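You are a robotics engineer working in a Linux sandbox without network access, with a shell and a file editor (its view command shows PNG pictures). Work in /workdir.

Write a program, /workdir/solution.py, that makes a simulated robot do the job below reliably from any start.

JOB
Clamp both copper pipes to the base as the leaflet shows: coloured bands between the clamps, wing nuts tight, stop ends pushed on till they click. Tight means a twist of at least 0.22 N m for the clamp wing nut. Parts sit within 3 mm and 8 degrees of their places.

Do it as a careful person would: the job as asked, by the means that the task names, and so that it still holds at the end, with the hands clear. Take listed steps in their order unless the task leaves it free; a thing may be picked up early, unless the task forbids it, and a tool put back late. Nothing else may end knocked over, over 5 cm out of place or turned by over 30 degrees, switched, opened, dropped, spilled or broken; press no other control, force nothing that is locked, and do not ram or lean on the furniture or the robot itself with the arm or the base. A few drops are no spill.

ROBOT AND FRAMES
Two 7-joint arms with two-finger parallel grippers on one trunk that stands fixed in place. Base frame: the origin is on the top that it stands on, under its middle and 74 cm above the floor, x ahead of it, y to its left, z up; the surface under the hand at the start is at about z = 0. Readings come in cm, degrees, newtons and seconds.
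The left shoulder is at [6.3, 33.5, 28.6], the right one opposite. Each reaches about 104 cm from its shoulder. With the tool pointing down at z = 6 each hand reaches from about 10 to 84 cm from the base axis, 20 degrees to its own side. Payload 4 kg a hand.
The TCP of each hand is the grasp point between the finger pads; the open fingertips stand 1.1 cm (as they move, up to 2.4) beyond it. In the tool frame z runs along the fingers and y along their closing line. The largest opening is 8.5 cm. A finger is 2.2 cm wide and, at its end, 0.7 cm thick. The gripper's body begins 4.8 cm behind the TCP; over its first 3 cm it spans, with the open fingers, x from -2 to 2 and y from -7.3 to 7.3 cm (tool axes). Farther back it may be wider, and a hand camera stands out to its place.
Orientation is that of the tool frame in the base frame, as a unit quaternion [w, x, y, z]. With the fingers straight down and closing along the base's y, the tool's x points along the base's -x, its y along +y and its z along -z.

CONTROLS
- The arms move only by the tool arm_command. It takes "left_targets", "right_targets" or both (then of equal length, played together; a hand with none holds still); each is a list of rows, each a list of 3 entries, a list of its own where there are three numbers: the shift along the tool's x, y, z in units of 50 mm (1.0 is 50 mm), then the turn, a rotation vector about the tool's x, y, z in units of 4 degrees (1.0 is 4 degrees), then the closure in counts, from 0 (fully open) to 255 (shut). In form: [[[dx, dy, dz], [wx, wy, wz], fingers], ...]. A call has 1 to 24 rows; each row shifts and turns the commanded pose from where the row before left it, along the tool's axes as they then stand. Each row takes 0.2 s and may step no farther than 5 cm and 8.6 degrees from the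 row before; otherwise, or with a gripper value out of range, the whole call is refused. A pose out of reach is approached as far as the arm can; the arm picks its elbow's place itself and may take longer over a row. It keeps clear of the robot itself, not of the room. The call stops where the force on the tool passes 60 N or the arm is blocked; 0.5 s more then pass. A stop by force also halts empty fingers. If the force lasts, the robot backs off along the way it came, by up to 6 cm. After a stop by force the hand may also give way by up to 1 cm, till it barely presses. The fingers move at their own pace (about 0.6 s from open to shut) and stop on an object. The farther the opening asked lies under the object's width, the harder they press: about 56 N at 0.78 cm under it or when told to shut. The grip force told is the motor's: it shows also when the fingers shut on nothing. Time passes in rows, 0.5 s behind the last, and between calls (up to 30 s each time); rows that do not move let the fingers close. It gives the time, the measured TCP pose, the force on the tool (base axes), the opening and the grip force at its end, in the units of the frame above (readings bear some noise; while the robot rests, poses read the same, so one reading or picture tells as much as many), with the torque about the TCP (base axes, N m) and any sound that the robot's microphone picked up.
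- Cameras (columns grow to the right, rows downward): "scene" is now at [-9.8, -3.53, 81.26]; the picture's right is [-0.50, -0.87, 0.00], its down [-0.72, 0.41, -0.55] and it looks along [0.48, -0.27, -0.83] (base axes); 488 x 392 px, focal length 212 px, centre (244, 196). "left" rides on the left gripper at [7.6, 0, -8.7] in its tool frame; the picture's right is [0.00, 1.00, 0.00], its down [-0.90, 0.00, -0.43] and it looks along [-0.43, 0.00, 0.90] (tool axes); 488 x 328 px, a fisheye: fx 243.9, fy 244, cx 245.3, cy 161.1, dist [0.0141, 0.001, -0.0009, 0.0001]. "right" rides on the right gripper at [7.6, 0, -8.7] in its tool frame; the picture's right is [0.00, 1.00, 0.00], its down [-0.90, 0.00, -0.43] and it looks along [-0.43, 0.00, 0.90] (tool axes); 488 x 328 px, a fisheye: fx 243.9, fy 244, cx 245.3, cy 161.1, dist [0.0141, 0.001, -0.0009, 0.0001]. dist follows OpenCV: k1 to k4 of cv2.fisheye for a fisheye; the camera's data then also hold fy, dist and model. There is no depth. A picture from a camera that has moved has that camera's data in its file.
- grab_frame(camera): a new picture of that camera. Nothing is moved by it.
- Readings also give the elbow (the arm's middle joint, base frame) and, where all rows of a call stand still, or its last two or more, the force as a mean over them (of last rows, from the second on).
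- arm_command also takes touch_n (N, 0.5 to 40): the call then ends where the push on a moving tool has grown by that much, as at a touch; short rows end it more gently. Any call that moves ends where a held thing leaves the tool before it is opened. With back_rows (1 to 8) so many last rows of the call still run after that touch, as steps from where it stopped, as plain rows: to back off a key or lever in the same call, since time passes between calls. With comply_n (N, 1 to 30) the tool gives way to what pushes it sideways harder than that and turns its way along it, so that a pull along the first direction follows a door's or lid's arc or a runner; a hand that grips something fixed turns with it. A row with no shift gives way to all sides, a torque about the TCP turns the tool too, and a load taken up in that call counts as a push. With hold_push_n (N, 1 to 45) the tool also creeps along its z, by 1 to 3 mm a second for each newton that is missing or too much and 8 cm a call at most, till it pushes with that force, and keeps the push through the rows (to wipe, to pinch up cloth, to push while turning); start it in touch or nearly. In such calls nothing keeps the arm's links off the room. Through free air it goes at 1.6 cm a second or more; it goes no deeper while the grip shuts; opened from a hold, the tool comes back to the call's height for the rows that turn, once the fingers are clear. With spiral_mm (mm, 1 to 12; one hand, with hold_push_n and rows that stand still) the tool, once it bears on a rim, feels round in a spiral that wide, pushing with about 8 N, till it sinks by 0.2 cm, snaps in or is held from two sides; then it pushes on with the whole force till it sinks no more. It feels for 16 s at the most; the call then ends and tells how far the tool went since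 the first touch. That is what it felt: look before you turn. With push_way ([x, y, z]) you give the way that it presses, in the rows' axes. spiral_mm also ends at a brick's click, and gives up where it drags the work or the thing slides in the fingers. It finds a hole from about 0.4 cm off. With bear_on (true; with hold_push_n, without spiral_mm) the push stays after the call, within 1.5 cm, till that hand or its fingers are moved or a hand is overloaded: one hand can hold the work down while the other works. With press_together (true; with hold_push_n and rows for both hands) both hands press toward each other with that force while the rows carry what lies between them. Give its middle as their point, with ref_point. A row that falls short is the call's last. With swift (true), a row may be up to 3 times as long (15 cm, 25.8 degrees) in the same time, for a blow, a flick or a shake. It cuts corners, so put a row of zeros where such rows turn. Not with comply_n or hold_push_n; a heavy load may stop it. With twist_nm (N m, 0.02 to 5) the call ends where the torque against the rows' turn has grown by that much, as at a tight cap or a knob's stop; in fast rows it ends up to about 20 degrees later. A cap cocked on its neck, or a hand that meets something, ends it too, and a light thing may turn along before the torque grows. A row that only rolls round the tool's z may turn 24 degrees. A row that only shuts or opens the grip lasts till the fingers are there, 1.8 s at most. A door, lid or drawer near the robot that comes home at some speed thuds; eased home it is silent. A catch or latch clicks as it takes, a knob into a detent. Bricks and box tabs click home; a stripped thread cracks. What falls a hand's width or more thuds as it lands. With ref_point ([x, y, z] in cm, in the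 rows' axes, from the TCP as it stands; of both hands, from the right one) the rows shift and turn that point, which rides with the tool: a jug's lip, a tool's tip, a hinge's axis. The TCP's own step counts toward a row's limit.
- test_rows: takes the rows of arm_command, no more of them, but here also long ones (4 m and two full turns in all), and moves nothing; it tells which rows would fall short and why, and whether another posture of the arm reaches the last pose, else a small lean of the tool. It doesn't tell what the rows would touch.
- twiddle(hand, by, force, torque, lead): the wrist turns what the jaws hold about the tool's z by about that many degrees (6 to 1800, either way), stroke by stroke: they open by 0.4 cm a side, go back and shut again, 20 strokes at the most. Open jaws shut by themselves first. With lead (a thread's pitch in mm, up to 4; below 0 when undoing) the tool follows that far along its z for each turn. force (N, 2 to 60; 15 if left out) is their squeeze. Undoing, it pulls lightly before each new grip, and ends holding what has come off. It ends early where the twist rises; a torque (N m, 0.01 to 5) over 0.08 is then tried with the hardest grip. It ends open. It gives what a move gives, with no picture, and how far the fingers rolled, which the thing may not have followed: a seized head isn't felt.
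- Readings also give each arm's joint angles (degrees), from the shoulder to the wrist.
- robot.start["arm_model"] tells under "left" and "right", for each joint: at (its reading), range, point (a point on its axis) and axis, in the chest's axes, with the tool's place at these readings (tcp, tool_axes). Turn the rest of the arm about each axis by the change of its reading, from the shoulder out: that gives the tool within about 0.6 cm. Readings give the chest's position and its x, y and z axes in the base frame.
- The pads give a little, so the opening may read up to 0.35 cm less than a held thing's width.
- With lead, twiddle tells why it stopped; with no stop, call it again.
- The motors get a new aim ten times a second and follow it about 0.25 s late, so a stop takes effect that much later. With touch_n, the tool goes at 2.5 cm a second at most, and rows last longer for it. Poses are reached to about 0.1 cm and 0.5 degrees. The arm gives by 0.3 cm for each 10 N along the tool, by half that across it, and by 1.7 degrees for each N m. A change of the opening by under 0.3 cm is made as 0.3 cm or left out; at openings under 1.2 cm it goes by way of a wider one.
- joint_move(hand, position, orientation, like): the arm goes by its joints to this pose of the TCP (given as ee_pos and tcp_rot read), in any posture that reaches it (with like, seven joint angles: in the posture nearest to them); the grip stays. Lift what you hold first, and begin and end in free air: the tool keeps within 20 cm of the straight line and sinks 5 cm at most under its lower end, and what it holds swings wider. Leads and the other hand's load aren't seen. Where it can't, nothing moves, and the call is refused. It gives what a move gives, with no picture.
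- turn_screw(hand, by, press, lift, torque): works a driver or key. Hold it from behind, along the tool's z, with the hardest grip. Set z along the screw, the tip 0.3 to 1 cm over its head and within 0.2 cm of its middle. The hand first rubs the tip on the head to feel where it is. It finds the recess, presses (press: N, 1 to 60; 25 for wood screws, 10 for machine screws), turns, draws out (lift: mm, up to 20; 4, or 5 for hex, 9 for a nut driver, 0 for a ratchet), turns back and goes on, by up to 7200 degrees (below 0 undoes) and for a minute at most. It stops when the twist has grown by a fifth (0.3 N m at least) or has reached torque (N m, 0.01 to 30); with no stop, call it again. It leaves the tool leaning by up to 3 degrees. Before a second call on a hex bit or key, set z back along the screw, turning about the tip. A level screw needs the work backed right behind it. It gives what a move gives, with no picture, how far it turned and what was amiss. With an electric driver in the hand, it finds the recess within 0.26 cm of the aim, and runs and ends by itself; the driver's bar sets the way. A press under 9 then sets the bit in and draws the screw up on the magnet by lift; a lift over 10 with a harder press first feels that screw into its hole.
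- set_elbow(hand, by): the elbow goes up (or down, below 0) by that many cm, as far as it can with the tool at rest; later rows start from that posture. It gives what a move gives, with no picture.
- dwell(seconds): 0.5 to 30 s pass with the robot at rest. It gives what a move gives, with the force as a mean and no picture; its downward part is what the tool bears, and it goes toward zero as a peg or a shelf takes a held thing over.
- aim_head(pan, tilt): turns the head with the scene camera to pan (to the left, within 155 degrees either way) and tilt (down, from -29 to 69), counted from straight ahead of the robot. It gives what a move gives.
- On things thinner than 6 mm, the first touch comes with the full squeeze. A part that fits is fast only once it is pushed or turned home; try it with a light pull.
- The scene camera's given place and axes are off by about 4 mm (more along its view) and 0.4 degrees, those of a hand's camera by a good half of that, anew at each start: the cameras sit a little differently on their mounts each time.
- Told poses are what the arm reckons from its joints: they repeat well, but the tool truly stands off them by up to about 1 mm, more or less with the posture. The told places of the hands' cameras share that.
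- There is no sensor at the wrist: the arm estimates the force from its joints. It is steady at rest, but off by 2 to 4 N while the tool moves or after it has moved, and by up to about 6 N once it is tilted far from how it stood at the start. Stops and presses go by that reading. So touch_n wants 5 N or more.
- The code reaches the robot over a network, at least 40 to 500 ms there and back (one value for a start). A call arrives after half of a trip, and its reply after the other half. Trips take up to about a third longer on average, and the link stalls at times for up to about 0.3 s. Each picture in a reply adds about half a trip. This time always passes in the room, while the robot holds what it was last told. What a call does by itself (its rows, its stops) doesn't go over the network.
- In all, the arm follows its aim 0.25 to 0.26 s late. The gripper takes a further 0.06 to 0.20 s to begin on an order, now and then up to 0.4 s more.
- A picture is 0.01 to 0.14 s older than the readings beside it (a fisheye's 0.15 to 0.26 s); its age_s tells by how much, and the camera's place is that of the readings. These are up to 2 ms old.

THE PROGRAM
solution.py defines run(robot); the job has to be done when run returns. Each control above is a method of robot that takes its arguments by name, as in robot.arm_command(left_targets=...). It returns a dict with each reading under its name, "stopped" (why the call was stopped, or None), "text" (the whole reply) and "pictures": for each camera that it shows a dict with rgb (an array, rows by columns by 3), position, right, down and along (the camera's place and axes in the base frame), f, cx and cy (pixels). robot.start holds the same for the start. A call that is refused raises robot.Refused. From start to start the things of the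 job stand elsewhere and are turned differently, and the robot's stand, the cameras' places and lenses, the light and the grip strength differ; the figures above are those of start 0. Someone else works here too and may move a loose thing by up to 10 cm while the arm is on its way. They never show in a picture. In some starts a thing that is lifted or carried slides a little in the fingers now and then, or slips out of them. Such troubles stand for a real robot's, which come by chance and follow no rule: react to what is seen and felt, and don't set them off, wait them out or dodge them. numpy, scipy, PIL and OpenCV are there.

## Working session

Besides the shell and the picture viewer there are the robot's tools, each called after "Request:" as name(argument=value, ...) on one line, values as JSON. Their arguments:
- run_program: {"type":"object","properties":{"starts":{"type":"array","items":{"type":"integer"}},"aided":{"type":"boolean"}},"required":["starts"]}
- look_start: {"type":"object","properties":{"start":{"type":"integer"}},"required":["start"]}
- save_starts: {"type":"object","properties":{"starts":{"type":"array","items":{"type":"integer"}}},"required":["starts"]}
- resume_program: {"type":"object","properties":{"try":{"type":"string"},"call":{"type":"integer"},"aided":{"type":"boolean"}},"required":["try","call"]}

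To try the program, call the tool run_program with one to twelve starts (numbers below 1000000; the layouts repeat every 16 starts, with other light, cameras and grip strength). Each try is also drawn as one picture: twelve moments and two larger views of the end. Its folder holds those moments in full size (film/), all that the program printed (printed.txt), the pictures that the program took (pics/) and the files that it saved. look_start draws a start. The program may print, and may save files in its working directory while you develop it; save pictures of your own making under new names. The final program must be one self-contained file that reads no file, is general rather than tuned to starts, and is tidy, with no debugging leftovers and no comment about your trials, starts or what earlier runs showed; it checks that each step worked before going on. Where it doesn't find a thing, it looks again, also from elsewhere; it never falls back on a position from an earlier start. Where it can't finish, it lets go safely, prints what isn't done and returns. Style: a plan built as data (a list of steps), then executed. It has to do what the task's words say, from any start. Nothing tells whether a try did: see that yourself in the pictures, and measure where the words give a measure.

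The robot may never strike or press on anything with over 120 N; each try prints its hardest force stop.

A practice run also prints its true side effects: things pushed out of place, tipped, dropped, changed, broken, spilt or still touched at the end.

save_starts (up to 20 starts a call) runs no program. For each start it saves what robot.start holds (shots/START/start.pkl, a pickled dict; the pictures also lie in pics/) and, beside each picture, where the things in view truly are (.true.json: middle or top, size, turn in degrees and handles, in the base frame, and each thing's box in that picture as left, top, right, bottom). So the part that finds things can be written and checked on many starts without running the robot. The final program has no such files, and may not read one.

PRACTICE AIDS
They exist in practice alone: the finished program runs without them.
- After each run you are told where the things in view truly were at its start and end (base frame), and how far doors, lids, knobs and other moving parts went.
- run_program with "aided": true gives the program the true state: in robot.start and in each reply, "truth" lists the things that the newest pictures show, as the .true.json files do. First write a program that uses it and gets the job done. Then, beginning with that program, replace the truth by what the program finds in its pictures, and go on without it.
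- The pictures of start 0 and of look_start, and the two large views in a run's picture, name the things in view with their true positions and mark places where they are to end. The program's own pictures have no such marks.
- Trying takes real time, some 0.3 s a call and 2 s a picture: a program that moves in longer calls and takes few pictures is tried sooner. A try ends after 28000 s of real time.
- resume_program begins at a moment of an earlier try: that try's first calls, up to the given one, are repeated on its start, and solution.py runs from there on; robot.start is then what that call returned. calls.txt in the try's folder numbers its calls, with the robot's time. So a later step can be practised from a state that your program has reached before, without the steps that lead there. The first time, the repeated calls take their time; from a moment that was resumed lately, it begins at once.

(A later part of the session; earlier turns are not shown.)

```bash
cd /workdir; cat src/h_job.py
```

```text
# ---------------------------------------------------------------- the job

NUT_START, NUT_HOME, NUT_GRIP_Z, PITCH = 5.5, 4.7, 5.15, 0.125
TIGHT = 0.55
CAP_HOME, CAP_DEPTH = 15.7, 2.2


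@dataclass(eq=False)
class Step:
    """A step of the plan. A part goes to one of `places` from the offset `entry`, both in the base's frame.

    `arm`, `grasp` and `place` tell how the part was last brought there.
    """
    text: str
    action: object
    kind: Kind = None
    places: list = ()
    entry: np.ndarray = None
    roll: float = 0.0
    mishaps: int = 0
    arm: Arm = None
    grasp: Grasp = None
    place: np.ndarray = None

    @property
    def gape(self):
        """The opening with which the fingers leave the part; the pipes lie close together."""
        return min(8.5, self.grasp.width + (0.6 if self.kind in PIPES else 1.3))

    def way(self, tool, at, base):
        """The tool's poses high over the entry, at the entry and at the place."""
        shift = pose(base[:3, :3] @ self.entry)
        return [overhead(shift @ tool, self.kind, shift @ at), shift @ tool, tool]

    def sits(self, part, slide):
        """Whether a part, as measured, is at the step's place. A stud holds it there; a pipe may be off by `slide`."""
        allowed = (0.4, slide if self.kind in PIPES else 0.45, 0.01)
        angle = min(apart(part.pose @ symmetry, self.places[0])[1] for symmetry in self.kind.symmetries)
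        return (np.abs(part.centre - self.places[0][:3, 3]) < allowed).all() and angle < 6

    def penalty(self, arm, tools, base):
        """The camera should be on the base's side, and the fingers level.

        A stop end goes on from the arm's own side, as the other arm has to brace.
        """
        inward = base[:3, :3] @ unit(-self.places[0][:3, 3] * Y)
        if self.kind is CAP and inward[1] * arm.side > 0:
            return np.inf
        return 25 * (1 - tools[:, :3, 0] @ inward) + 200 * np.abs(tools[:, 2, 1])


class Job(Handler):
    """The actions of the plan's steps."""

    def prepare(self, step):
        self.look_around()

    def clear_site(self, step):
        """Move loose parts out from where the pipes and the hands have to go."""
        for _ in range(8):
            self.find_missing()
            in_the_way = [part for part in self.bench.loose if part.score > SURE and self.bench.within(part.corners, SITE).any()]
            if not in_the_way:
                return
            move = self.take(in_the_way[0])
            self.set_down(move.arm, [move.end], [move.rest])
        raise Mishap('parts keep lying in the way')

    def fetch(self, step):
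        """Take a part so that it can be fitted, if need be by way of the table."""
        part = self.choose(step)
        for _ in range(5):
            move = self.take(part, step)
            if move.rest is None:
                step.arm, step.grasp, step.place = move.arm, move.grasp, inv(self.bench.base) @ move.end
                return
            self.measure_held(move.arm, move.arm.look())
            part = self.set_down(move.arm, [move.end], [move.rest])
        raise Mishap(f'the {step.kind.name} cannot be brought to lie as needed')

    def fitted_at(self, kind, place):
        return min((part for part in self.bench.fitted if part.kind is kind), key=lambda part: length(part.centre - place[:3, 3]))

    def pipe_of(self, step):
        return self.fitted_at(RED_PIPE if step.places[0][0, 3] < 0 else BLUE_PIPE, step.places[0])

    def measure_fitted(self, view, part, others=(), clamped=False):
        """Find a part of the assembly near where it should be; tells whether it was. A `clamped` pipe is only measured across.

        A picture tells distance poorly, so a part seen at about the expected height is taken to be at it.
        """
        bench, shape = self.bench, part.kind.shape
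        along = FIXED if clamped else (2.4 if part.kind in (*PIPES, CAP) else 0.45, 0.15)
        roll = (20, 10) if part.kind is CAP else FIXED
        yaw = {NUT: (84, 12), SHELL: (16, 4), PLATE: (16, 4)}.get(part.kind, (2, 1))
        spread = (0.2, 0, 0, 0, 0, 2) if clamped else (0.2, 0.2, 0.1, 0.3, 0.3, 2)
        others = [*others, *bench.assembly(but=part)]
        frame, support = track(view, shape, bench.base @ part.pose, [(0.45, 0.15), along, FIXED, FIXED, roll, yaw],
                               spread, others, bench.base)
        sunk = max(0, (bench.base @ part.pose - frame)[2, 3])
        if support < 0.68 or tone_match(view, shape, raised(frame, sunk), others) < 0.5:
            return False
        frame = inv(bench.base) @ frame
        sight, rise = (frame - inv(bench.base) @ view.camera)[:3, 3], (frame - part.pose)[2, 3]
        part.pose = pose(-sight * rise / sight[2]) @ frame if abs(rise) < 0.45 else frame
        return True

    def views_of_assembly(self, part):
        """Views of a part's place, each with the base measured in it; the first from a hand that is already there."""
        bench = self.bench
        at = (bench.base @ part.pose)[:3, 3]
        near = [arm.look() for arm in self.arms if length(arm.tool[:3, 3] - at) < 14 and part.kind is not CAP]
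        for view in itertools.chain(near, self.views_of((at + bench.base[:3, 3]) / 2, 16)):
            try:
                bench.measure_base(view, [(part.kind.shape, bench.base @ part.pose)])
            except Mishap:
                continue
            yield view

    def is_there(self, part, looks=4):
        return any(self.measure_fitted(view, part) for view in itertools.islice(self.views_of_assembly(part), looks))

    def landed(self, step):
        """The step's part, if a mishap has left it at or near its place."""
        part = Part(step.kind, step.places[0])
        if step.arm and self.is_there(part):
            self.missing = [other for other in self.missing if not self.bench.within(other.centre[None], SITE).all()]
            return part
        return None

    def aim(self, step):
        """Look at the held part and its place. Returns the way by which it gets there.

        At a pipe's end the base is out of sight, so the clamped pipe tells where it is.
        """
        bench, arm, view = self.bench, step.arm, step.arm.look()
        self.measure_held(arm, view)
        held = [(arm.held.kind.shape, view.tool @ arm.held.pose)]
        if step.kind is CAP:
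            pipe, clamped = self.pipe_of(step), step.places[0] @ pose(X * -CAP_HOME)
            bench.base, pipe.pose = levelled(bench.base), clamped
            if not self.measure_fitted(view, pipe, held, clamped=True):
                raise Mishap("the pipe's end is not seen where it was")
            bench.base, pipe.pose = bench.base @ pipe.pose @ inv(clamped), clamped
        else:
            bench.measure_base(view, held)
        at = bench.base @ step.place
        return step.way(at @ inv(arm.held.pose), at, bench.base)

    def bring_over(self, step):
        at = self.bench.base @ step.place
        self.go(step.arm, [step.way(at @ inv(step.arm.held.pose), at, self.bench.base)], roll=step.roll)

    def line_up(self, step):
        """Bring the held part to the entry of its place. Returns the tool's poses there and at the place."""
        arm = step.arm
        self.bring_over(step)
        over, entry, tool = self.aim(step)
        arm.move(over)
        if arm.touch(entry, 12, pace=0.5):
            raise Mishap(f'something is in the way of the {step.kind.name}')
        for _ in range(3):
            arm.settle(entry)
            _, entry, tool = self.aim(step)
            if np.less(apart(arm.tool, entry), (0.3, 4)).all():
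                break
        arm.settle(entry)
        return entry, tool

    def feel_in(self, step, short=0.25, force=7):
        """Push the held part gently toward its place, till it is within `short` of it."""
        arm = step.arm
        for _ in range(4):
            entry, tool = self.line_up(step)
            way = unit(tool[:3, 3] - entry[:3, 3])
            arm.touch(pose(0.6 * way) @ tool, force)
            if (tool - arm.tool)[:3, 3] @ way > short:
                arm.play([(0 * X, 0 * X)], hold_push_n=10, spiral_mm=3, push_way=(way @ tool[:3, :3]).tolist())
            if (tool - arm.tool)[:3, 3] @ way < short + 0.15:
                return
            arm.move(pose(way * ((entry - arm.tool)[:3, 3] @ way)) @ arm.tool)
        raise Mishap(f'the {step.kind.name} does not go to its place')

    def reseat(self, step, part):
        """Take hold again of a part that sits badly. A pipe that lies in its grooves is slid along; else it is fitted anew."""
        arm, symmetries = step.arm, np.array(part.kind.symmetries)
        frames = self.bench.base @ part.pose @ symmetries
        self.park(self.other(arm))
        arm.grip(step.gape)
        best = self.go(arm, [[raised(tool, 8), tool] for tool in frames @ step.grasp.tool])
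        self.grab(arm, part, frames[best], step.grasp)
        if step.sits(part, np.inf):
            arm.settle(pose(self.bench.base[:3, 1] * -part.centre[1]) @ arm.tool)
        else:
            step.place = step.places[0] @ symmetries[best]
            self.lift(arm)
            self.feel_in(step)

    def put_on(self, step):
        """Fit a shell, plate or pipe, and see that it sits right."""
        part = self.landed(step)
        for attempt in itertools.count():
            if part and step.sits(part, max(0.08, 0.05 * attempt)):
                self.bench.fitted.append(part)
                return
            if attempt == 4:
                raise Mishap(f'the {step.kind.name} does not stay at its place')
            if part:
                self.reseat(step, part)
            else:
                self.fetch(step)
                self.feel_in(step)
            self.let_go(step.arm, step.gape)
            part = Part(step.kind, step.places[0])
            if not self.is_there(part):
                self.missing.append(Part(step.kind, self.bench.base @ step.places[0]))
                raise Mishap(f'the {step.kind.name} is not seen at its place')

    # ---- wing nuts

    def start_nut(self, step):
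        """Set a nut on its stud and turn it till the thread holds it against a light pull."""
        if nut := self.landed(step):
            self.bench.fitted.append(nut)
            return
        self.fetch(step)
        arm = step.arm
        for _ in range(4):
            self.feel_in(step, 0.35, force=6)
            arm.play([(0.15 * Z, 0 * X)])
            arm.roll(step.roll, 12, PITCH * step.roll / 360)
            seated = arm.tool
            if arm.touch(raised(seated, 1.5), 7, pace=0.1):
                arm.move(seated, pace=0.15)
                self.bench.fitted.append(Part(NUT, inv(self.bench.base) @ seated @ arm.held.pose))
                self.let_go(arm, step.gape)
                return
            self.lift(arm)
        raise Mishap('the wing nut does not catch its thread')

    def tighten(self, step):
        """Turn a nut down by half turns, the fingers beside its wings, till it is tight."""
        bench, nut = self.bench, self.fitted_at(NUT, step.places[0])

        def tools():
            wings = turn_of(bench.base @ nut.pose)[2]
            hub = bench.base @ pose((*step.places[0][:2, 3], NUT_GRIP_Z + tip_reach(0)))
            return [pose(hub[:3, 3], Z * (wings + side)) @ DOWN for side in (90, -90)]

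        ways = [[raised(tool, 7), tool] for tool in tools()]
        arm = self.handiest(ways)
        arm.grip(5.2)
        side = self.go(arm, ways)
        bench.measure_base(arm.look())
        arm.settle(raised(tools()[side], 2))
        if arm.touch(tools()[side], 10):
            raise Mishap('the fingers met something on their way to the wing nut')
        arm.settle(tools()[side])
        level, elbow = tools()[side][2, 3], arm.read('elbow')[2]
        for _ in range(22):
            before, free = arm.tool, arm.twist
            arm.grip(0)
            if arm.opening < 1.2:
                bench.fitted.remove(nut)
                raise Setback('the wing nut is not on its stud')
            across = arm.opening > 2.2
            stroke = np.clip(90 - arm.chain.spin * arm.joints[6], 10, 220)
            stopped = not across and arm.roll(stroke, 7.5, 0.1, twist_nm=0.45).get('stopped')
            drawn = stopped and self.draw_up(arm, free)
            nut.pose = nut.pose @ turned(z=-turn_of(inv(before) @ arm.tool)[2])
            borne = arm.twist
            arm.grip(5.2)
            if drawn and borne - arm.twist > 0.7 * TIGHT:
                nut.pose[2, 3] = NUT_HOME
                self.let_go(arm, 5.2)
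                if not self.is_there(nut) or nut.centre[2] > NUT_HOME + 0.5:
                    raise Mishap('the wing nut is not seen down on its plate')
                return
            arm.roll(-90 if across else -180, 12, arm.tool[2, 3] - level)
            arm.lift_elbow(elbow)
        raise Mishap('the wing nut does not get tight')

    def draw_up(self, arm, free):
        """Turn on in small steps till the twist has grown well past what is asked for. Tells whether it did."""
        for _ in range(14):
            arm.roll(5, 2.5)
            if arm.twist - free > TIGHT:
                return True
        return False

    # ---- stop ends

    def touch_end(self, arm, ends, way, costs=0.0):
        """Bring the fingertips against a face along `way`, at the easiest of the tool poses `ends`."""
        back = pose(-0.9 * way)
        arm.grip(0.6)
        tool = ends[self.go(arm, [[raised(back @ tool, 8), tool] for tool in ends], bias=costs)]
        if arm.touch(back @ tool, 10) or not arm.touch(inv(back) @ tool, 6, pace=0.15):
            raise Mishap("the fingers do not meet the pipe's end where they should")

    def leave_end(self, arm, way):
        arm.move(pose(-1.5 * way) @ arm.tool, pace=0.5)
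        arm.move(raised(arm.tool, 8))

    @contextlib.contextmanager
    def braced(self, pipe, helper):
        """The helper's fingertips stand against the pipe's brass end meanwhile, or the base would slide away."""
        frame = self.bench.base @ pipe.pose
        end = frame @ pose((-BRASS_END - 1.1, 0, -1.1))
        stances = grid((0, 12, -12), (0, -12, -25), (0, 180))
        ends = [end @ turned(x=tilt) @ turned(y=lean) @ DOWN @ turned(z=half_turn) @ pose(Z * -tip_reach(0))
                for tilt, lean, half_turn in stances]
        self.touch_end(helper, ends, frame[:3, 0], np.abs(stances) @ (3, 2.5, 0))
        try:
            yield
        finally:
            self.leave_end(helper, frame[:3, 0])

    def shove(self, arm, way, limit):
        """Push along `way` till a click is heard or the force reaches the limit; then ease off."""
        start, sent = arm.tool, 0.0
        rest, step = arm.read('wrist_force'), 0.2 * way @ start[:3, :3]
        while sent < 8 and not self.clicked() and (rest - arm.read('wrist_force')) @ way < limit:
            arm.play([(step, 0 * X)] * 2 + [(0 * X, 0 * X)] * 2)
            sent += 0.4
        slack = sent - (arm.tool - start)[:3, 3] @ way
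        arm.play([(step * -slack, 0 * X)] * 5)

    def clicked(self):
        return 'snap' in self.link.heard or 'click' in self.link.heard

    def push_on(self, step):
        """Set a stop end on its pipe and push it on as far as an upright hand can."""
        if self.landed(step):
            return
        pipe = self.pipe_of(step)
        self.fetch(step)
        self.bring_over(step)
        self.link.heard = ''
        with self.braced(pipe, self.other(step.arm)):
            self.feel_in(step, CAP_DEPTH - 0.3, force=8)
            try:
                self.shove(step.arm, -(self.bench.base @ pipe.pose)[:3, 0], 30)
            finally:
                self.let_go(step.arm, step.gape)

    def press_home(self, step):
        """See that a stop end is home on its pipe; one that has not clicked is pressed on with the fingertips."""
        bench, pipe = self.bench, self.pipe_of(step)
        for pressed in range(3):
            cap = Part(CAP, pipe.pose @ pose(X * CAP_HOME))
            if not self.is_there(cap):
                self.missing.append(Part(CAP, bench.base @ cap.pose))
                raise Setback('the stop end is not on its pipe')
            short = (inv(pipe.pose) @ cap.pose)[0, 3] - CAP_HOME
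            if short < (0.6 if self.clicked() else 0.25 if pressed else -np.inf):
                bench.fitted.append(cap)
                return
            face = raised(levelled(bench.base @ pipe.pose), PIPE_Z) @ pose(X * (CAP_HOME + short + CAP_SHAPE.high[0]))
            arm, way = max(self.arms, key=lambda arm: arm.side * face[1, 0]), -face[:3, 0]
            self.park(arm)
            with self.braced(pipe, self.other(arm)):
                stances = grid((0, 15, -15, 30, -30), (45, 35, 25))
                ends = [face @ turned(x=tilt) @ turned(y=lean) @ DOWN @ pose((-1.1, 0, -tip_reach(0))) for tilt, lean in stances]
                self.touch_end(arm, ends, way, np.abs(stances) @ (1.5, -3))
                self.shove(arm, way, 48)
                self.leave_end(arm, way)
        raise Mishap('the stop end does not click')

    def stand_clear(self, step):
        for arm in self.arms:
            self.park(arm)


def make_plan():
    """The leaflet's steps, in their order."""
    def on_studs(text, action, kind, height, turns, half_height, roll=0.0):
        entry = Z * (STUD_TOP + 0.6 + half_height - height)
        return [Step(f'{text} on stud {number}', action, kind, [pose((0, y, height)) @ turn for turn in turns], entry, roll)
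                for number, y in ((1, -STUD_Y), (2, STUD_Y))]

    across = turned(z=90)
    pipes = [(RED_PIPE, pose((-GROOVE_X, 0, PIPE_Z), Z * 90)), (BLUE_PIPE, pose((GROOVE_X, 0, PIPE_Z), Z * -90))]
    nuts = on_studs('start a wing nut', Job.start_nut, NUT, NUT_START, [turned(z=45 * i) for i in range(4)], 0, 240)
    nut_steps = [step for number, nut in enumerate(nuts, 1)
                 for step in (nut, Step(f'tighten the wing nut on stud {number}', Job.tighten, NUT, nut.places))]
    on_pipe = pose(X * CAP_HOME, np.outer((0, 18, -18), X))
    cap_steps = [Step(f'{text} the {kind.name}', action, CAP, place @ on_pipe, place[:3, 0] * (CAP_DEPTH + 0.7))
                 for kind, place in pipes
                 for text, action in (('push a stop end onto', Job.push_on), ('see the stop end home on', Job.press_home))]
    return [
        Step('find the base and the parts', Job.prepare),
        *on_studs('put a lower shell', Job.put_on, SHELL, 1.7, [across], 0.9),
        Step('clear the way for the pipes', Job.clear_site),
        *[Step(f'lay the {kind.name} in the shells', Job.put_on, kind, [place], 2 * Z) for kind, place in pipes],
        *on_studs('put an upper shell', Job.put_on, SHELL, 3.55, [across @ DOWN], 0.9),
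        *on_studs('put a cover plate', Job.put_on, PLATE, 4.25, [across], 0.5),
        *nut_steps,
        Step('clear the way for the stop ends', Job.clear_site),
        *cap_steps,
        Step('take the hands away', Job.stand_clear),
    ]


def run(robot):
    job, plan, number = Job(robot), make_plan(), 0
    while number < len(plan):
        step = plan[number]
        try:
            step.action(job, step)
            number += 1
        except Mishap as mishap:
            print(f'{step.text}: {mishap}')
            job.recover()
            step.mishaps += 1
            number -= isinstance(mishap, Setback)
            if step.mishaps == 8:
                print('Not done:', '; '.join(step.text for step in plan[number:-1]) or step.text)
                with contextlib.suppress(Mishap):
                    job.stand_clear(step)
                return
    print('Done.')
```

```bash
cd /workdir; cat src/c_view.py src/d_find.py
```

```text
# ---------------------------------------------------------------- pictures and model fitting

def sample(image, pixels):
    flat = pixels.reshape(-1, pixels.shape[-2], 2).astype(np.float32)
    values = cv2.remap(image, flat[..., 0], flat[..., 1], cv2.INTER_CUBIC)
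    return values.reshape(pixels.shape[:-1] + image.shape[2:])


class View:
    """A picture of a hand's fisheye camera. `mount` corrects the camera's told pose."""

    def __init__(self, picture, tool, opening, mount):
        self.rgb = picture['rgb'].astype(np.float32)
        self.size = np.array(self.rgb.shape[1::-1])
        self.focal = np.array([picture['f'], picture['fy']])
        self.centre = np.array([picture['cx'], picture['cy']])
        self.warp = [*picture['dist'][::-1], 1]
        axes = np.transpose([picture['right'], picture['down'], picture['along']])
        self.told = pose(picture['position'], turn_of(axes))
        self.camera = self.told @ mount
        self.tool = tool
        self.gripper = (gripper_shape(opening), tool)

    def project(self, points, camera=None):
        local = apply(inv(self.camera if camera is None else camera), points)
        radius = length(local[..., :2]) + 1e-9
        angle = np.arctan2(radius, local[..., 2])
        scale = angle * np.polyval(self.warp, angle ** 2) / radius
        return local[..., :2] * scale[..., None] * self.focal + self.centre

    def rays(self, pixels):
        flat = (pixels - self.centre) / self.focal
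        radius = angle = length(flat) + 1e-9
        for _ in range(3):
            angle = radius / np.polyval(self.warp, angle ** 2)
        local = np.concatenate([flat * (np.sin(angle) / radius)[..., None], np.cos(angle)[..., None]], -1)
        return local @ self.camera[:3, :3].T

    def on_level(self, pixels, height):
        """Where the pixels' rays meet a level plane."""
        rays, eye = self.rays(pixels), self.camera[:3, 3]
        return eye + rays * ((height - eye[2]) / np.minimum(rays[..., 2], -1e-3))[..., None]

    def inside(self, pixels, border=4):
        """Whether the pixels lie in the picture and short of its black corners."""
        in_frame = ((pixels >= border) & (pixels < self.size - border)).all(-1)
        return in_frame & (length((pixels - self.centre) / self.focal) < 1.04)

    def cast(self, rays, things):
        """Nearness, face and index of the first of the things (shape, pose) that each ray meets."""
        hits = [shape.cast(inv(frame)[:3] @ self.camera[:, 3], rays @ frame[:3, :3]) for shape, frame in things]
        nearness, faces = (np.array(values) for values in zip(*hits))
        first, rows = nearness.argmax(0), np.arange(len(rays))
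        return nearness[first, rows], faces[first, rows], first

    def window(self, pixels, count, margin=3):
        """A grid of at most about `count` pixels over the given ones, and its spacing."""
        low = np.clip(pixels.min(0) - margin, 0, self.size - 3)
        high = np.clip(pixels.max(0) + margin, low + 2, self.size - 1)
        step = max(0.7, np.sqrt(np.prod(high - low) / count))
        return np.stack(np.meshgrid(*(np.arange(a, b, step) for a, b in zip(low, high))), -1), step


class Outline:
    """The edges that a shape at a pose shows in a view: points of the shape and their normals in the picture."""

    def __init__(self, view, shape, frame, others=()):
        self.view = view
        things = [(shape, frame), view.gripper, *others]

        def probe(pixels):
            nearness, faces, first = view.cast(view.rays(pixels), things)
            return nearness, np.where(first == 0, faces, -1)

        window, step = view.window(view.project(apply(frame, shape.corners)), 9000)
        labels = probe(window.reshape(-1, 2))[1].reshape(window.shape[:2])
        across, down = labels[:, :-1] != labels[:, 1:], labels[:-1] != labels[1:]
        ends = np.array([np.vstack([window[:, :-1][across], window[:-1][down]]),
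                         np.vstack([window[:, 1:][across], window[1:][down]])])
        first = np.r_[labels[:, :-1][across], labels[:-1][down]]
        rows = np.arange(len(first))
        for _ in range(5):
            middle = ends.mean(0)
            ends[(probe(middle)[1] != first).astype(int), rows] = middle
        nearness, labels = (values.reshape(2, -1) for values in probe(ends.reshape(-1, 2)))
        front = nearness.argmax(0)
        pixels = ends.mean(0)
        keep = (labels[front, rows] > 0) & view.inside(pixels)
        pixels, nearness, labels = pixels[keep], nearness.max(0)[keep], np.sort(labels, 0)[:, keep]

        # An edge's direction is that in which its neighbours between the same two faces lie.
        near = cKDTree(np.c_[pixels, labels.T * 100]).query_ball_point(np.c_[pixels, labels.T * 100], 2.6 * step)
        places = pixels @ (1, 1j)
        spokes = [(places[group] - place) ** 2 for group, place in zip(near, places)]
        heading = np.array([spoke.sum() / (np.abs(spoke).sum() + 1e-9) for spoke in spokes])
        keep = np.flatnonzero(np.abs(heading) > 0.8)
        stride = 1 + len(keep) // 400
        keep = keep[np.argsort(places[keep])][::stride]
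        self.spacing = step * stride
        angle = np.angle(heading[keep]) / 2
        self.normals = np.stack([-np.sin(angle), np.cos(angle)], 1)
        self.points = apply(inv(frame), view.camera[:3, 3] + view.rays(pixels[keep]) / nearness[keep, None])

    def project(self, frame, camera=None):
        return self.view.project(apply(frame, self.points), camera)

    def contrast(self, pixels, image, width=0.6):
        return length(sample(image, pixels + width * self.normals) - sample(image, pixels - width * self.normals))

    def strength(self, frames, blur=1.0):
        """How much edge the picture shows along the outline, for each of a stack of poses."""
        contrast = self.contrast(self.project(frames), cv2.GaussianBlur(self.view.rgb, (0, 0), blur), blur)
        return (contrast ** 2 / (contrast ** 2 + 25 ** 2)).mean(-1)

    def seek(self, pixels, reach):
        """The picture's edges within reach of the pixels along the normals, and which were found."""
        offsets = np.arange(-reach - 0.25, reach + 0.3, 0.25)
        lines = pixels + offsets[:, None, None] * self.normals
        along = self.normals[:, ::-1] * (1, -1)
        contrast = sum(self.contrast(lines + side * along, self.view.rgb) for side in (-0.8, 0, 0.8)) / 3
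        before, at, after = contrast[:-2], contrast[1:-1], contrast[2:]
        merit = at * (at >= before) * (at > after) * np.exp(-0.5 * (offsets[1:-1, None] / reach) ** 2)
        best = merit.argmax(0), np.arange(len(pixels))
        bend = np.minimum(before[best] - 2 * at[best] + after[best], -1e-6)
        shift = offsets[1:-1][best[0]] + np.clip(0.125 * (before[best] - after[best]) / bend, -0.25, 0.25)
        return pixels + shift[:, None] * self.normals, merit[best] > 7

    def support(self, frame):
        """The share of the outline that has an edge of the picture right on it."""
        return self.seek(self.project(frame), 1.0)[1].sum() / max(len(self.points), 1)


def nudged(frame, change, axes=np.eye(4)):
    """The pose after a shift and a turn about its own origin, both given in `axes`."""
    change = np.asarray(change, float)
    origin = pose(frame[:3, 3], turn_of(axes))
    return origin @ pose(change[..., :3], change[..., 3:6]) @ inv(origin) @ frame


def fit(outlines, frame, spread, axes=np.eye(4), reaches=(3, 2, 1.5)):
    """Lay outlines onto their pictures' edges.

    Returns the change of the pose (see nudged) and of the cameras' mount, six numbers each;
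    `spread` tells how large each may be expected to be.
    """
    spread = np.r_[spread, np.zeros(12 - len(spread))]
    free = np.flatnonzero(spread)
    change = np.zeros(12)

    def project(values):
        mount = pose(values[6:9], values[9:])
        return [outline.project(nudged(frame, values, axes), outline.view.camera @ mount) for outline in outlines]

    normals = np.vstack([outline.normals for outline in outlines])
    for reach in reaches:
        pixels = project(change)
        edges, found = map(np.concatenate, zip(*[o.seek(p, reach) for o, p in zip(outlines, pixels)]))
        pixels = np.vstack(pixels)
        slopes = np.array([((np.vstack(project(change + 0.01 * np.eye(12)[i])) - pixels) * normals).sum(1) * 100
                           for i in free]).T
        miss, step = ((edges - pixels) * normals).sum(1), np.zeros(len(free))
        for _ in range(8):
            weights = found / (1 + ((miss - slopes @ step) / (0.25 * reach)) ** 2)
            matrix = (slopes.T * weights) @ slopes + np.diag(spread[free] ** -2.0)
            step = np.linalg.solve(matrix, (slopes.T * weights) @ miss - change[free] / spread[free] ** 2)
        change[free] += step
    return change


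# ---------------------------------------------------------------- finding parts

def tones_of(rgb):
    """Each pixel's tone, judged against the table's wood around it: the warmest of what is light in the picture."""
    red, green, blue = np.moveaxis(cv2.GaussianBlur(rgb, (0, 0), 0.6) + 4, -1, 0)
    traits = np.stack([(red - blue) / (red + blue), (red - green) / (red + green), np.log(red + green)], -1)
    wood = ((traits > (0.12, 0.01, 5)) & (traits < (0.45, 0.16, 7))).all(-1)
    if wood.any():
        wood &= traits[..., 2] >= np.percentile(traits[wood, 2], 80) - 0.3
        wood &= traits[..., 0] >= np.percentile(traits[wood, 0], 85)
    for _ in range(3):
        usual = np.median(traits[wood], 0) if wood.any() else np.zeros(3)
        wood = (np.abs(traits - usual) < (0.08, 0.04, 0.4)).all(-1)
    weighted = cv2.blur(np.dstack([traits * wood[..., None], wood]).astype(np.float32), (55, 55))
    local = (weighted[..., :3] + 0.02 * usual) / (weighted[..., 3:] + 0.02)
    warmer, redder, lighter = np.moveaxis(traits - local, -1, 0)
    glare = (red > 250) & (traits[..., 0] > 0.4 * usual[0])
    tones = np.full(red.shape, WOOD, np.uint8)
    tones[(warmer + 0.17 * np.minimum(lighter, 0) < -0.09) & ~glare] = GREY
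    tones[(redder > 0.08) & (warmer > 0.08)] = COPPER
    tones[(warmer > 0.2) & (redder < 0.07)] = BRASS
    tones[(lighter < -1.2) & (tones != COPPER)] = DARK
    tones[(green > 1.15 * red) & (green > 1.12 * blue)] = GREEN
    tones[(blue > 1.5 * red) & (blue > 1.15 * green)] = BLUE
    tones[(red > 1.9 * green) & (green < 1.4 * blue)] = RED
    return tones


def tone_credit():
    """What a pixel counts, by the tone expected (row) and the tone seen (column)."""
    credit = 0.5 + 0.5 * np.eye(8)
    credit[DARK] = credit[:, DARK] = credit[RED, COPPER] = 1
    credit[RED, (GREY, BLUE, DARK)] = credit[BLUE, (GREY, RED, COPPER, DARK)] = -0.5
    credit[WOOD] = credit[:, WOOD] = 0
    return credit


CREDIT = tone_credit()
ON_TABLE = (0.3, 0.3, 0.02, 0.2, 0.2, 6)


def grown(mask, pixels):
    size = 2 * int(round(pixels)) + 1
    return cv2.dilate(mask.astype(np.uint8), cv2.getStructuringElement(cv2.MORPH_ELLIPSE, (size, size))) > 0


class Finder:
    """Recognises parts that lie on the table in a view. `known` things (shape, pose) are masked out."""

    def __init__(self, view, known=()):
        self.view, self.known = view, list(known)
        self.tones = tones_of(view.rgb)
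        rows, columns = np.indices(self.tones.shape)
        self.pixels = np.stack([columns, rows], -1).astype(float)
        coarse = self.pixels[1::3, 1::3]
        hidden = view.cast(view.rays(coarse.reshape(-1, 2)), [view.gripper, *known])[1].reshape(coarse.shape[:2]) > 0
        hidden = cv2.resize(hidden.astype(np.uint8), tuple(view.size), interpolation=cv2.INTER_NEAREST)
        self.seen = view.inside(self.pixels, 1) & ~grown(hidden, 2)

    def blobs(self, tone):
        """Patches of a tone: their mask, place and area on the table."""
        mask = self.tones == tone
        if tone == GREY:
            mask = (mask | (self.tones == DARK)) & ~grown((self.tones == GREEN) | (self.tones == BLUE), 2)
        mask &= self.seen
        labels, _ = ndimage.label(ndimage.binary_fill_holes(grown(mask, 1)), np.ones((3, 3)))
        for label in np.flatnonzero(np.bincount(labels[mask], minlength=1) > 20):
            blob = ndimage.binary_fill_holes((labels == label) & mask)
            middle = self.pixels[blob].mean(0)
            place, right, below = self.view.on_level(middle + [(0, 0), (1, 0), (0, 1)], 1.0)
            yield blob, place, blob.sum() * length(np.cross(right - place, below - place))

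    def parts(self, kinds, near, within):
        """The parts of these kinds that lie within a distance of a place."""
        found = []
        for tone in {kind.tone for kind in kinds}:
            for blob, place, area in self.blobs(tone):
                if length(place[:2] - near[:2]) < within:
                    steepness = unit(self.view.camera[:3, 3] - place)[2]
                    guesses = [guess for kind in kinds if kind.tone == tone and kind.area[0] < area < kind.area[1] / steepness
                               for guess in self.guesses(kind, blob)]
                    found += self.best(guesses, blob)
        return found

    def overlap(self, kind, frame, blob, pixels):
        """How well the silhouette covers the blob (0 to 1), the share of it in sight and the pixels of its own tone."""
        tones = self.view.cast(self.view.rays(pixels), [(kind.shape, frame)])[1] % 8
        at = tuple(np.round(pixels[:, ::-1]).astype(int).T)
        seen, shown = self.seen[at], tones != WOOD
        match = CREDIT[tones, self.tones[at]][seen].sum() / max((seen & (shown | blob[at])).sum(), 1)
        return match, seen[shown].sum() / max(shown.sum(), 1), pixels[seen & (tones == kind.tone)]

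    def guesses(self, kind, blob):
        """For each way to lie and each heading: the part laid over the blob."""
        view, middle = self.view, self.pixels[blob].mean(0)
        ground = view.on_level(self.pixels[blob], 1.0)[:, :2]
        axis = np.linalg.eigh(np.cov(ground.T))[1][:, 1]
        step = 90 if kind.shape.high[:2].max() > 8 else 15
        headings = np.degrees(np.arctan2(axis[1], axis[0])) + np.arange(0, 360, step)
        for rest, heading in itertools.product(kind.rests, headings):
            level = apply(rest, kind.shape.corners)[:, 2].mean()
            frame = pose(view.on_level(middle, level) * (1, 1, 0), Z * heading) @ rest
            for _ in range(2):
                corners = np.vstack([view.project(apply(frame, kind.shape.corners)), self.pixels[blob][::7]])
                match, _, own = self.overlap(kind, frame, blob, view.window(corners, 90 * step / 2)[0].reshape(-1, 2))
                if len(own):
                    frame = pose(view.on_level(middle, level) - view.on_level(own.mean(0), level)) @ frame
            yield Part(kind, frame, match)

    def best(self, guesses, blob):
        """Fit the likeliest guesses to the edges; returns a list of the best, or an empty one."""
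        tried, rated = [], []
        guesses = sorted(guesses, key=lambda guess: -guess.score)
        for guess in guesses:
            if guess.score < max(0.35, guesses[0].score - 0.15) or len(tried) == 8:
                break
            if any(other.kind is guess.kind and apart(other.pose, guess.pose @ symmetry)[1] < 25
                   and abs(other.centre[2] - guess.centre[2]) < 0.3 for other in tried for symmetry in guess.kind.symmetries):
                continue
            tried.append(guess)
            rated.append(self.rate(guess, blob))
        merit, part = max(rated, key=lambda pair: pair[0], default=(0, None))
        return [part] if merit > 0 else []

    def rate(self, guess, blob):
        view, shape, frame = self.view, guess.kind.shape, guess.pose
        for reaches in ((3, 2), (1.5, 1.5)):
            outline = Outline(view, shape, frame, self.known)
            if len(outline.points) < 12:
                return 0, guess
            frame = nudged(frame, fit([outline], frame, ON_TABLE, reaches=reaches), np.eye(4))
        corners = np.vstack([view.project(apply(frame, shape.corners)), self.pixels[blob][::7]])
        pixels = view.window(corners, 5000, 6)[0].reshape(-1, 2)
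        match, in_sight, _ = self.overlap(guess.kind, frame, blob, pixels)
        at = tuple(np.round(pixels[:, ::-1]).astype(int).T)
        wood = (self.tones[at] == WOOD)[self.seen[at]].mean()
        if match < 0.38 or in_sight < 0.6 or wood < 0.2:
            return 0, guess
        edges = (outline.strength(frame, 0.6) - 0.3) * len(outline.points) * outline.spacing / np.sqrt(blob.sum())
        score = in_sight * (match + outline.support(frame)) / 2
        if guess.kind is CAP and facing(view, frame) < 0:
            frame = frame @ REVERSED
        return match + 0.06 * edges, Part(guess.kind, frame, score)


def facing(view, frame):
    """1 if the end in sight bears out a stop end's pose, -1 if it is the other end, 0 if neither is in sight."""
    eye = apply(inv(frame), view.camera[None, :3, 3])[0]
    end, across = np.sign(eye[0]), np.linspace(-1.2, 1.2, 25)
    if unit(eye - 1.42 * end * X)[0] * end < 0.2:
        return 0
    spots = grid([1.42 * end], across, across)
    spots = spots[length(spots[:, 1:] * (1, 1.35)) < 1.21]
    light = np.log(np.maximum(sample(view.rgb, view.project(apply(frame, spots))).sum(-1), 0) + 10)
    terms = np.c_[spots, spots[:, 2] ** 2]
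    plain = np.std(light - terms @ np.linalg.lstsq(terms, light, rcond=None)[0]) < 0.06
    return end if plain else -end


def tone_match(view, shape, frame, others):
    """How well the picture's tones bear out a shape at a pose, where the other things don't hide it (0 to 1)."""
    pixels = view.window(view.project(apply(frame, shape.corners)), 3000)[0].reshape(-1, 2)
    _, faces, first = view.cast(view.rays(pixels), [(shape, frame), view.gripper, *others])
    own = (first == 0) & (faces > 0) & view.inside(pixels)
    seen = tones_of(view.rgb)[tuple(np.round(pixels[own, ::-1]).astype(int).T)]
    return (seen == faces[own] % 8).sum() / max((seen != DARK).sum(), 50)


def track(view, shape, frame, ranges, spread, others=(), axes=None):
    """Find a shape near a pose by its edges. Returns its pose and the share of its outline that is borne out.

    `ranges` holds, for the three shifts and the three turns (in `axes`, else the shape's own),
    how far to search to either side and in what steps.
    """
    axes = frame if axes is None else axes
    steps = [np.arange(-round(far / step), round(far / step) + 1) * step for far, step in ranges]
    shifts = pose(grid(*steps[:3]) @ axes[:3, :3].T)
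    scale = view.focal[0] / length(frame[:3, 3] - view.camera[:3, 3])
    blur = max(1.0, 0.5 * scale * max(step * (far > 0) for far, step in ranges[:3]))

    def scanned(turn):
        tilted = nudged(frame, (0, 0, 0, *turn), axes)
        outline = Outline(view, shape, tilted, others)
        merit = outline.strength(shifts @ tilted, blur) if len(outline.points) >= 20 else np.zeros(1)
        return merit.max(), shifts[merit.argmax()] @ tilted

    def refined(guess):
        for reaches in ((2 * blur + 2, blur + 1.5), (2, 1.5), (1.5, 1.5)):
            outline = Outline(view, shape, guess, others)
            if len(outline.points) < 20:
                return guess, 0.0
            guess = nudged(guess, fit([outline], guess, spread, axes, reaches), axes)
        return guess, outline.support(guess)

    scans = sorted(map(scanned, grid(*steps[3:])), key=lambda scan: -scan[0])
    results = [refined(guess) for guess in [frame] + [guess for _, guess in scans[:3]]]
    return max(results, key=lambda result: result[1] - np.dot(apart(result[0], frame), (0.01, 0.001)))
```

```bash
cd /workdir; cat dev/log.py; cat dev/replay.py; cat dev/t9.py | head -60; cat dev/score.py; cat pic.py; cat cl.py; cat dev/drop2.py
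```

```text
# ---- development only: logging
import pickle, time, sys, base64, zlib, traceback
REPLIES = []; STATES = {}; OUT = open('trace.txt', 'w'); CALLS = [0]; NOW = {}
def trace(*a):
    print(f"{CALLS[0]:4d} {NOW.get('t', 0):6.1f}", *a, file=OUT); OUT.flush()
def rnd(v, n=2): return (np.round(np.asarray(v, float), n) + 0).tolist()
def pz(T): return f'{rnd(T[:3, 3])}{rnd(turn_of(T), 0)}'
def dz(A, B): return f'{rnd(B[:3, 3] - A[:3, 3])}{rnd(turn_of(B @ inv(A)), 1)}'
_call = Link.call
def logged_call(self, control, **k):
    CALLS[0] += 1
    try: r = _call(self, control, **k)
    except Refusal as e:
        REPLIES.append((control, k, str(e))); trace('   REFUSED', control, str(e)[:200]); raise
    NOW.update(r)
    REPLIES.append((control, k, {**r, 'pictures': {c: {a: b for a, b in p.items() if a != 'rgb'} for c, p in (r.get('pictures') or {}).items()}}))
    if r.get('stopped') or r.get('heard'): trace('   *', control, str(r.get('stopped'))[:70], r.get('heard') or '')
    return r
Link.call = logged_call
def hook(cls, name, before=None, after=None):
    f = getattr(cls, name)
    def g(*a, **k):
        t = time.process_time(); b = before(*a, **k) if before else None
        r = f(*a, **k)
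        s = after(r, b, *a, **k) if after else None
        t = time.process_time() - t
        if s: trace(' ', name, s, f'cpu {t:.0f}' if t > 3 else '')
        return r
    setattr(cls, name, g)
def part_text(p): return f'{p.kind.name.split()[-1]} {rnd(p.centre, 1)} up{rnd(p.pose[2, :3], 1)} {p.score:.2f}'
def true_near(word, at):
    T = [t for t in NOW.get('truth') or [] if word in t['name']]
    if not T: return ''
    t = min(T, key=lambda t: length(np.subtract(t['centre'], at[:3, 3])))
    return f"TRUE {t['centre']} {t['yaw']} {t['tilt']}"
def word(kind): return {'red pipe': 'red b', 'blue pipe': 'blue b', 'stop end': 'stop'}.get(kind.name, kind.name.split()[-1])
SUPPORT = [0]
_track = track
def track(*a, **k):
    r = _track(*a, **k); SUPPORT[0] = round(r[1], 2); return r
hook(Handler, 'look_around', after=lambda r, b, s: f'base {pz(s.bench.base)} mounts {[pz(a.mount) for a in s.arms]}\n      ' + '\n      '.join(part_text(p) for p in s.bench.loose))
hook(Handler, 'choose', after=lambda r, b, *a: part_text(r))
hook(Handler, 'inspect', after=lambda r, b, s, arm, p: f'{arm.name} {part_text(r)} moved {rnd(apart(r.pose, p.pose), 1)} {true_near(word(r.kind), r.pose)}')
hook(Handler, 'take', after=lambda m, b, *a: f'{m.arm.name} lean {np.degrees(np.arccos(-(m.start @ m.grasp.tool)[2, 2].clip(-1, 1))):.0f} open {m.arm.opening} q{rnd(m.arm.joints, 0)} ' + ('final' if m.rest is None else f'stage {rnd(m.end[:3, 3], 0)}'))
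hook(Handler, 'measure_held', before=lambda s, arm, v: arm.held.pose, after=lambda r, b, s, arm, v: f'{dz(b, arm.held.pose)} s{SUPPORT[0]} at {rnd((v.tool @ arm.held.pose)[:3, 3])} {true_near(word(arm.held.kind), v.tool @ arm.held.pose)}')
hook(Bench, 'measure_base', before=lambda s, *a: s.base, after=lambda r, b, s, *a: f'{dz(b, s.base)} s{SUPPORT[0]} at {rnd(s.base[:3, 3])}')
hook(Handler, 'set_down', after=lambda r, *a: part_text(r))
hook(Handler, 'search', after=lambda r, b, s, kind, v: f'{kind.name} {r}')
hook(Handler, 'recover', before=lambda s: trace('  RECOVER', traceback.format_exc().strip().split('\n')[-1], [l.split(' in ')[-1] for l in traceback.format_exc().split('\n') if 'File' in l and ' in g' != l[-5:]]))
hook(Job, 'measure_fitted', before=lambda s, v, p, *a, **k: p.pose, after=lambda r, b, s, v, p, *a, **k: f'{r} {dz(b, p.pose)} s{SUPPORT[0]} {true_near(word(p.kind), s.bench.base @ p.pose)}')
hook(Job, 'line_up', after=lambda r, b, *a: NOW.update(aimed=r[1]))
hook(Job, 'feel_in', after=lambda r, b, s, st, *a, **k: f'{dz(NOW["aimed"], st.arm.tool)} F{rnd(st.arm.read("wrist_force"), 0)} q{rnd(st.arm.joints, 0)}')
hook(Handler, 'nudge', before=lambda s, p: p.pose, after=lambda r, b, s, p: f'{part_text(p)} by {dz(b, p.pose)}')
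hook(Job, 'reseat', after=lambda *a: 'done')
hook(Handler, 'lift', after=lambda r, b, s, arm: None)
hook(Job, 'draw_up', before=lambda *a: len(REPLIES), after=lambda r, b, s, a, free: f'{r} free {free} ' + ' '.join(f"{x[2][a.name + '_ft_torque'][2]}" for x in REPLIES[b:]) + f' o{a.opening} q{rnd(a.joints, 0)}')
hook(Job, 'touch_end', after=lambda r, b, s, arm, *a: f'{pz(arm.tool)} F{rnd(arm.read("wrist_force"), 0)} q{rnd(arm.joints, 0)}')
hook(Job, 'shove', before=lambda *a: len(REPLIES), after=lambda r, b, s, arm, way, limit: f'{s.clicked()} ' + ' '.join(f"{x[2][arm.name + '_ee_pos'][1]:.1f}:{x[2][arm.name + '_wrist_force'][1]:.0f}/{x[2][s.other(arm).name + '_wrist_force'][1]:.0f}" for x in REPLIES[b:] if arm.name + '_targets' in x[1]))
KINDS = {k.name: k for k in LOOSE_KINDS}
def dump(job):
    b = job.bench; P = lambda L: [(p.kind.name, p.pose.copy(), p.score) for p in L]
    return dict(call=CALLS[0], heard=job.link.heard, base=b.base, fitted=P(b.fitted), loose=P(b.loose), bare=np.packbits(b.bare), field=np.packbits(b.field), fixtures=b.fixtures, mounts=[a.mount for a in job.arms], closures=[a.closure for a in job.arms])
def restore(job, s):
    b = job.bench; P = lambda L: [Part(KINDS[k], T, c) for k, T, c in L]
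    b.base, b.fitted, b.loose, b.fixtures = s['base'], P(s['fitted']), P(s['loose']), s['fixtures']
    job.link.heard = s.get('heard', '')
    b.bare = np.unpackbits(s['bare'])[:b.bare.size].reshape(b.bare.shape) > 0
    b.field = np.unpackbits(s['field'])[:b.bare.size].reshape(b.bare.shape) > 0 if 'field' in s else (MAP[..., 0] > 12) & (MAP[..., 0] < 45) & (abs(MAP[..., 1] - b.base[1, 3]) < 35)
    for a, m, c in zip(job.arms, s['mounts'], s['closures']): a.mount, a.closure = m, c
RESUME = None; STOP = None
_make_plan, _run = make_plan, run
def make_plan():
    plan = _make_plan()
    for i, step in enumerate(plan):
        def action(job, st, i=i, f=step.action):
            NOW['job'] = job
            if RESUME and i == RESUME['step'] and i not in STATES: restore(job, RESUME)
            STATES.setdefault(i, dict(dump(job), step=i)); trace(f'STEP {i}', st.text, f'cpu {time.process_time():.0f}')
            f(job, st)
        step.action = action
    return plan[RESUME['step'] if RESUME else 0:STOP]
def run(robot):
    if RESUME: robot.start = {**RESUME['start'], **robot.start}
    start = {k: v for k, v in robot.start.items() if k != 'pictures'}
    try: _run(robot)
    finally:
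        trace('END', f'cpu {time.process_time():.0f}')
        pickle.dump(dict(start=start, replies=REPLIES, states=STATES, resume=RESUME), open('log.pkl', 'wb'))
_recover = Handler.recover; FAILS = [0]
def counted_recover(self):
    FAILS[0] += 1
    if FAILS[0] > MAX_FAILS: trace('GIVE UP', traceback.format_exc().strip().split('\n')[-1]); raise SystemExit
    _recover(self)
MAX_FAILS = 6
Handler.recover = counted_recover
_run2 = run
def run(robot):
    try: _run2(robot)
    except SystemExit: print('dev: gave up')
# replay a run offline with the present sources: from replay import *; S, job = replay('027_start0', step=3, until=120)
import sys, os, glob, pickle, numpy as np, cv2, types
def sources(own=None):
    os.makedirs('/tmp/rp', exist_ok=True); cwd = os.getcwd(); os.chdir('/tmp/rp')
    src = open(own).read() if own else ''.join(open(f).read() for f in sorted(glob.glob('/workdir/src/[a-z]_*.py'))) + open('/workdir/dev/log.py').read()
    open('/tmp/rp/sol.py', 'w').write(src)
    m = types.ModuleType('sol'); sys.modules['sol'] = m; exec(compile(src, '/tmp/rp/sol.py', 'exec'), m.__dict__); os.chdir(cwd); return m
class Halt(BaseException): pass
def load(run): return pickle.load(open(f'/workdir/runs/{run}/log.pkl', 'rb'))
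def pictures(run, L):
    """call index -> png"""
    files = sorted(glob.glob(f'/workdir/runs/{run}/pics/*.png'), key=lambda f: int(os.path.basename(f).split('_')[0]))
    files = [f for f in files if not os.path.basename(f).startswith('000')]
    idx = [i for i, (c, k, r) in enumerate(L['replies']) if c == 'grab_frame']
    return dict(zip(idx, files[len(files) - len(idx):]))
def reply(L, P, i):
    r = dict(L['replies'][i][2])
    if i in P: r['pictures'] = {c: dict(p, rgb=cv2.imread(P[i])[..., ::-1].copy()) for c, p in r['pictures'].items()}
    return r
def replay(run, step=None, until=None, S=None, show=True):
    S = S or sources(); L = load(run); P = pictures(run, L)
    if show: S.OUT = sys.stdout
    class Robot:
        class Refused(Exception): pass
        def __getattr__(s, name):
            def f(**k):
                i = S.CALLS[0] - 1
                if i >= len(L['replies']) or (until and i >= until): raise Halt('end')
                if L['replies'][i][0] != name: raise Halt(f'diverged at {i + 1}: {name} for {L["replies"][i][0]}')
                if isinstance(L['replies'][i][2], str): raise s.Refused(L['replies'][i][2])
                return reply(L, P, i)
            return f
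    R = Robot(); R.start = dict(L['start']); S.RESUME = L['resume']
    if step:
        S.RESUME = dict(L['states'][step], start=L['start']); S.CALLS[0] = S.RESUME['call']
        for c, k, r in L['replies'][:S.CALLS[0]]:
            if not isinstance(r, str): R.start.update(r)
    os.chdir('/tmp/rp')
    try: S.run(R)
    except Halt as h: print('halt:', h)
    finally: os.chdir('/workdir')
    return S, S.NOW.get('job')
def view_at(S, run, call, L=None, mount=None):
    """the View of the last picture taken at or before this call"""
    L = L or load(run); P = pictures(run, L); i = max(j for j in P if j < call); r = reply(L, P, i); h = L['replies'][i][1]['camera']
    R = dict(L['start'])
    for c, k, x in L['replies'][:i + 1]:
        if not isinstance(x, str): R.update(x)
    T = S.pose(R[h + '_ee_pos'], np.degrees(S.Rotation.from_quat(np.roll(R[h + '_tcp_rot'], -1)).as_rotvec()))
    if mount is None: mount = L['states'][max(L['states'])]['mounts'][h == 'right']
    return S.View(r['pictures'][h], T, R[h + '_opening'], mount)
if __name__ == '__main__':
    replay(sys.argv[1], *map(int, sys.argv[2:]))
import sys; sys.path.insert(0,'/workdir/dev')
from replay import *
def job_at(run,step,S=None):
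    S=S or sources(); L=load(run); st=L['states'][step]
    class Rb:
        class Refused(Exception): pass
    R=Rb(); R.start=dict(L['start'])
    for c,k,r in L['replies'][:st['call']]:
        if not isinstance(r,str): R.start.update(r)
    job=S.Job(R); S.restore(job,st); return S,job
def draw(S,job,path='/tmp/m.png',sc=4):
    b=job.bench; im=np.zeros(b.bare.shape+(3,),np.uint8); im[b.bare]=(120,170,210); im[b.bulky()]=(60,60,160); im[b.field&b.bare]=(150,200,240)
    im=cv2.resize(im,None,fx=sc,fy=sc,interpolation=cv2.INTER_NEAREST)
    for f,h in b.boxes()[1:]:
        c=S.apply(f,S.grid((-1,1),(-1,1),(-1,1))*h); p=((c[:,:2]-S.MAP[0,0,:2]+.5)*sc)[:,::-1].astype(np.int32)
        cv2.polylines(im,[cv2.convexHull(p)],True,(0,0,0),1)
    cv2.imwrite(path,im[::-1,::-1][60:420,60:820])
if __name__=='__main__':
    S,job=job_at('030_start7',4); draw(S,job)
    print([ (S.pz(f),h) for f,h in job.bench.fixtures[-3:]])
    part=job.bench.in_stock(S.RED_PIPE)[0]; print(S.pz(part.pose))
    arm=job.arms[0]; room=job.room(arm,True,but=part)
    for g in S.RED_PIPE.grasps:
        t=part.pose@g.tool; q,i=arm.chain.postures(t[None])
        c,r=arm.chain.spheres(q,3.6)
        beyond=np.abs((c@room.axes).reshape(c.shape[:2]+(-1,3))+room.origins)-room.halves
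        gaps=(S.length(np.maximum(beyond,0))+np.minimum(beyond.max(-1),0))-r[:,None]
        k=gaps.min((1,2)).argmax(); s,bx=np.unravel_index(gaps[k].argmin(),gaps[k].shape)
        print(len(q),room.clearance(c,r).max().round(2),gaps[k].min().round(2),'sphere',s,'box',bx,len(job.bench.fixtures))
# score.py FILE : measures the end states pasted from run_program (one line a start)
import re, sys, numpy as np
for line in open(sys.argv[1]):
    if ':' not in line: continue
    start = line.split(':')[0]
    T = [(n.strip(), np.array(eval(c)), float(a)) for n, c, a in re.findall(r'([a-z ]+) middle (\[.*?\]), turned (\S+) deg', line)]
    get = lambda w: sorted([t for t in T if w in t[0]], key=lambda t: t[1][1])
    nuts = get('nut'); o = (nuts[0][1] + nuts[1][1]) / 2; y = nuts[1][1] - nuts[0][1]; y /= np.linalg.norm(y); x = np.cross(y, (0, 0, 1))
    L = lambda c: np.array([(c - o) @ x, (c - o) @ y, c[2]])
    red, blue = L(get('red b')[0][1]), L(get('blue b')[0][1]); caps = [L(t[1]) for t in get('stop')]
    slabs = get('shell') + get('plate'); yaw = np.degrees(np.arctan2(y[1], y[0]))
    off = max(np.hypot(L(t[1])[0], abs(L(t[1])[1]) - 6) for t in slabs); ang = max(abs((t[2] - yaw + 90) % 180 - 90) for t in slabs)
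    print(start, f'slabs {len(slabs)} off {off:.2f} ang {ang:.0f} z', sorted({t[1][2].item() for t in slabs}), 'nuts', [t[1][2].item() for t in nuts],
          f'red {red[0] + 1.85:+.2f} {red[1] - 2.1:+.2f} blue {blue[0] - 1.85:+.2f} {-blue[1] - 2.1:+.2f} caps {caps[1][1] - red[1]:.2f} {blue[1] - caps[0][1]:.2f}')
import sys; sys.path.insert(0,'/workdir/dev')
from replay import *
# pic.py cols scale RUN:call[:x,y,w,h] ...  -> /tmp/m.png
cols,sc=int(sys.argv[1]),float(sys.argv[2]); ims=[]; C={}
for a in sys.argv[3:]:
    a=a.split(':'); run=a[0] or run
    if run not in C: C[run]=pictures(run,load(run))
    i=max(j for j in C[run] if j<int(a[1])); im=cv2.imread(C[run][i])[::-1,::-1]
    if len(a)>2: x,y,w,h=map(int,a[2].split(',')); im=im[y:y+h,x:x+w]
    im=cv2.resize(im,None,fx=sc,fy=sc,interpolation=cv2.INTER_CUBIC if sc>1 else cv2.INTER_AREA); cv2.putText(im,f'{run[-7:]} {i+1}',(4,12),0,.4,(0,255,255),1); ims.append(im)
from ov import sheet; sheet('/tmp/m.png',ims,cols)
import sys; sys.path.insert(0,'/workdir/dev')
from replay import *
# cl.py RUN a b : calls
L=load(sys.argv[1])
for j in range(int(sys.argv[2])-1,int(sys.argv[3])):
    c,k,r=L['replies'][j]
    if c in('dwell','grab_frame'): continue
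    if isinstance(r,str): print(j+1,c,r[:80]); continue
    h=k.get('hand') or ('left' if 'left_targets' in k else 'right'); rows=k.get(h+'_targets') or []
    sh=np.round(np.sum([x[0] for x in rows],0)*5,2).tolist() if rows else ''; tn=np.round(np.sum([x[1] for x in rows],0)*4).astype(int).tolist() if rows else ''
    g=[a[:5] for a in k if a.endswith(('_n','_mm','_nm'))]
    print(f"{j+1} {c[:3]} {h[0]} {sh}{tn if tn and any(tn) else ''} {''.join(g)} -> {r[h+'_ee_pos']} F{np.round(r[h+'_wrist_force']).astype(int).tolist()} o{r[h+'_opening']} {str(r.get('stopped') or '').split('): ')[-1][:25]} {r.get('heard') or ''}".replace(', ',' ').replace('-0.0 ','0 ').replace('0.0 ','0 '))

# experiment: let go of parts at the top of the lift
_chance = np.random.default_rng(); _lift = Handler.lift
def dropping_lift(self, arm):
    _lift(self, arm)
    if _chance.random() < 0.3 and not self.bench.within(arm.tool[None, :3, 3], (5, 10)).all():
        arm.move(arm.tool @ pose(turn=_chance.normal(0, 5, 3)))
        trace('  DROP', arm.held.kind.name, rnd((arm.tool @ arm.held.pose)[:3, 3], 0))
        arm.grip(min(8.5, arm.grasp.width + 0.5)); arm.lost = True
        raise Mishap('dropped on purpose')
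Handler.lift = dropping_lift
MAX_FAILS = 24
```

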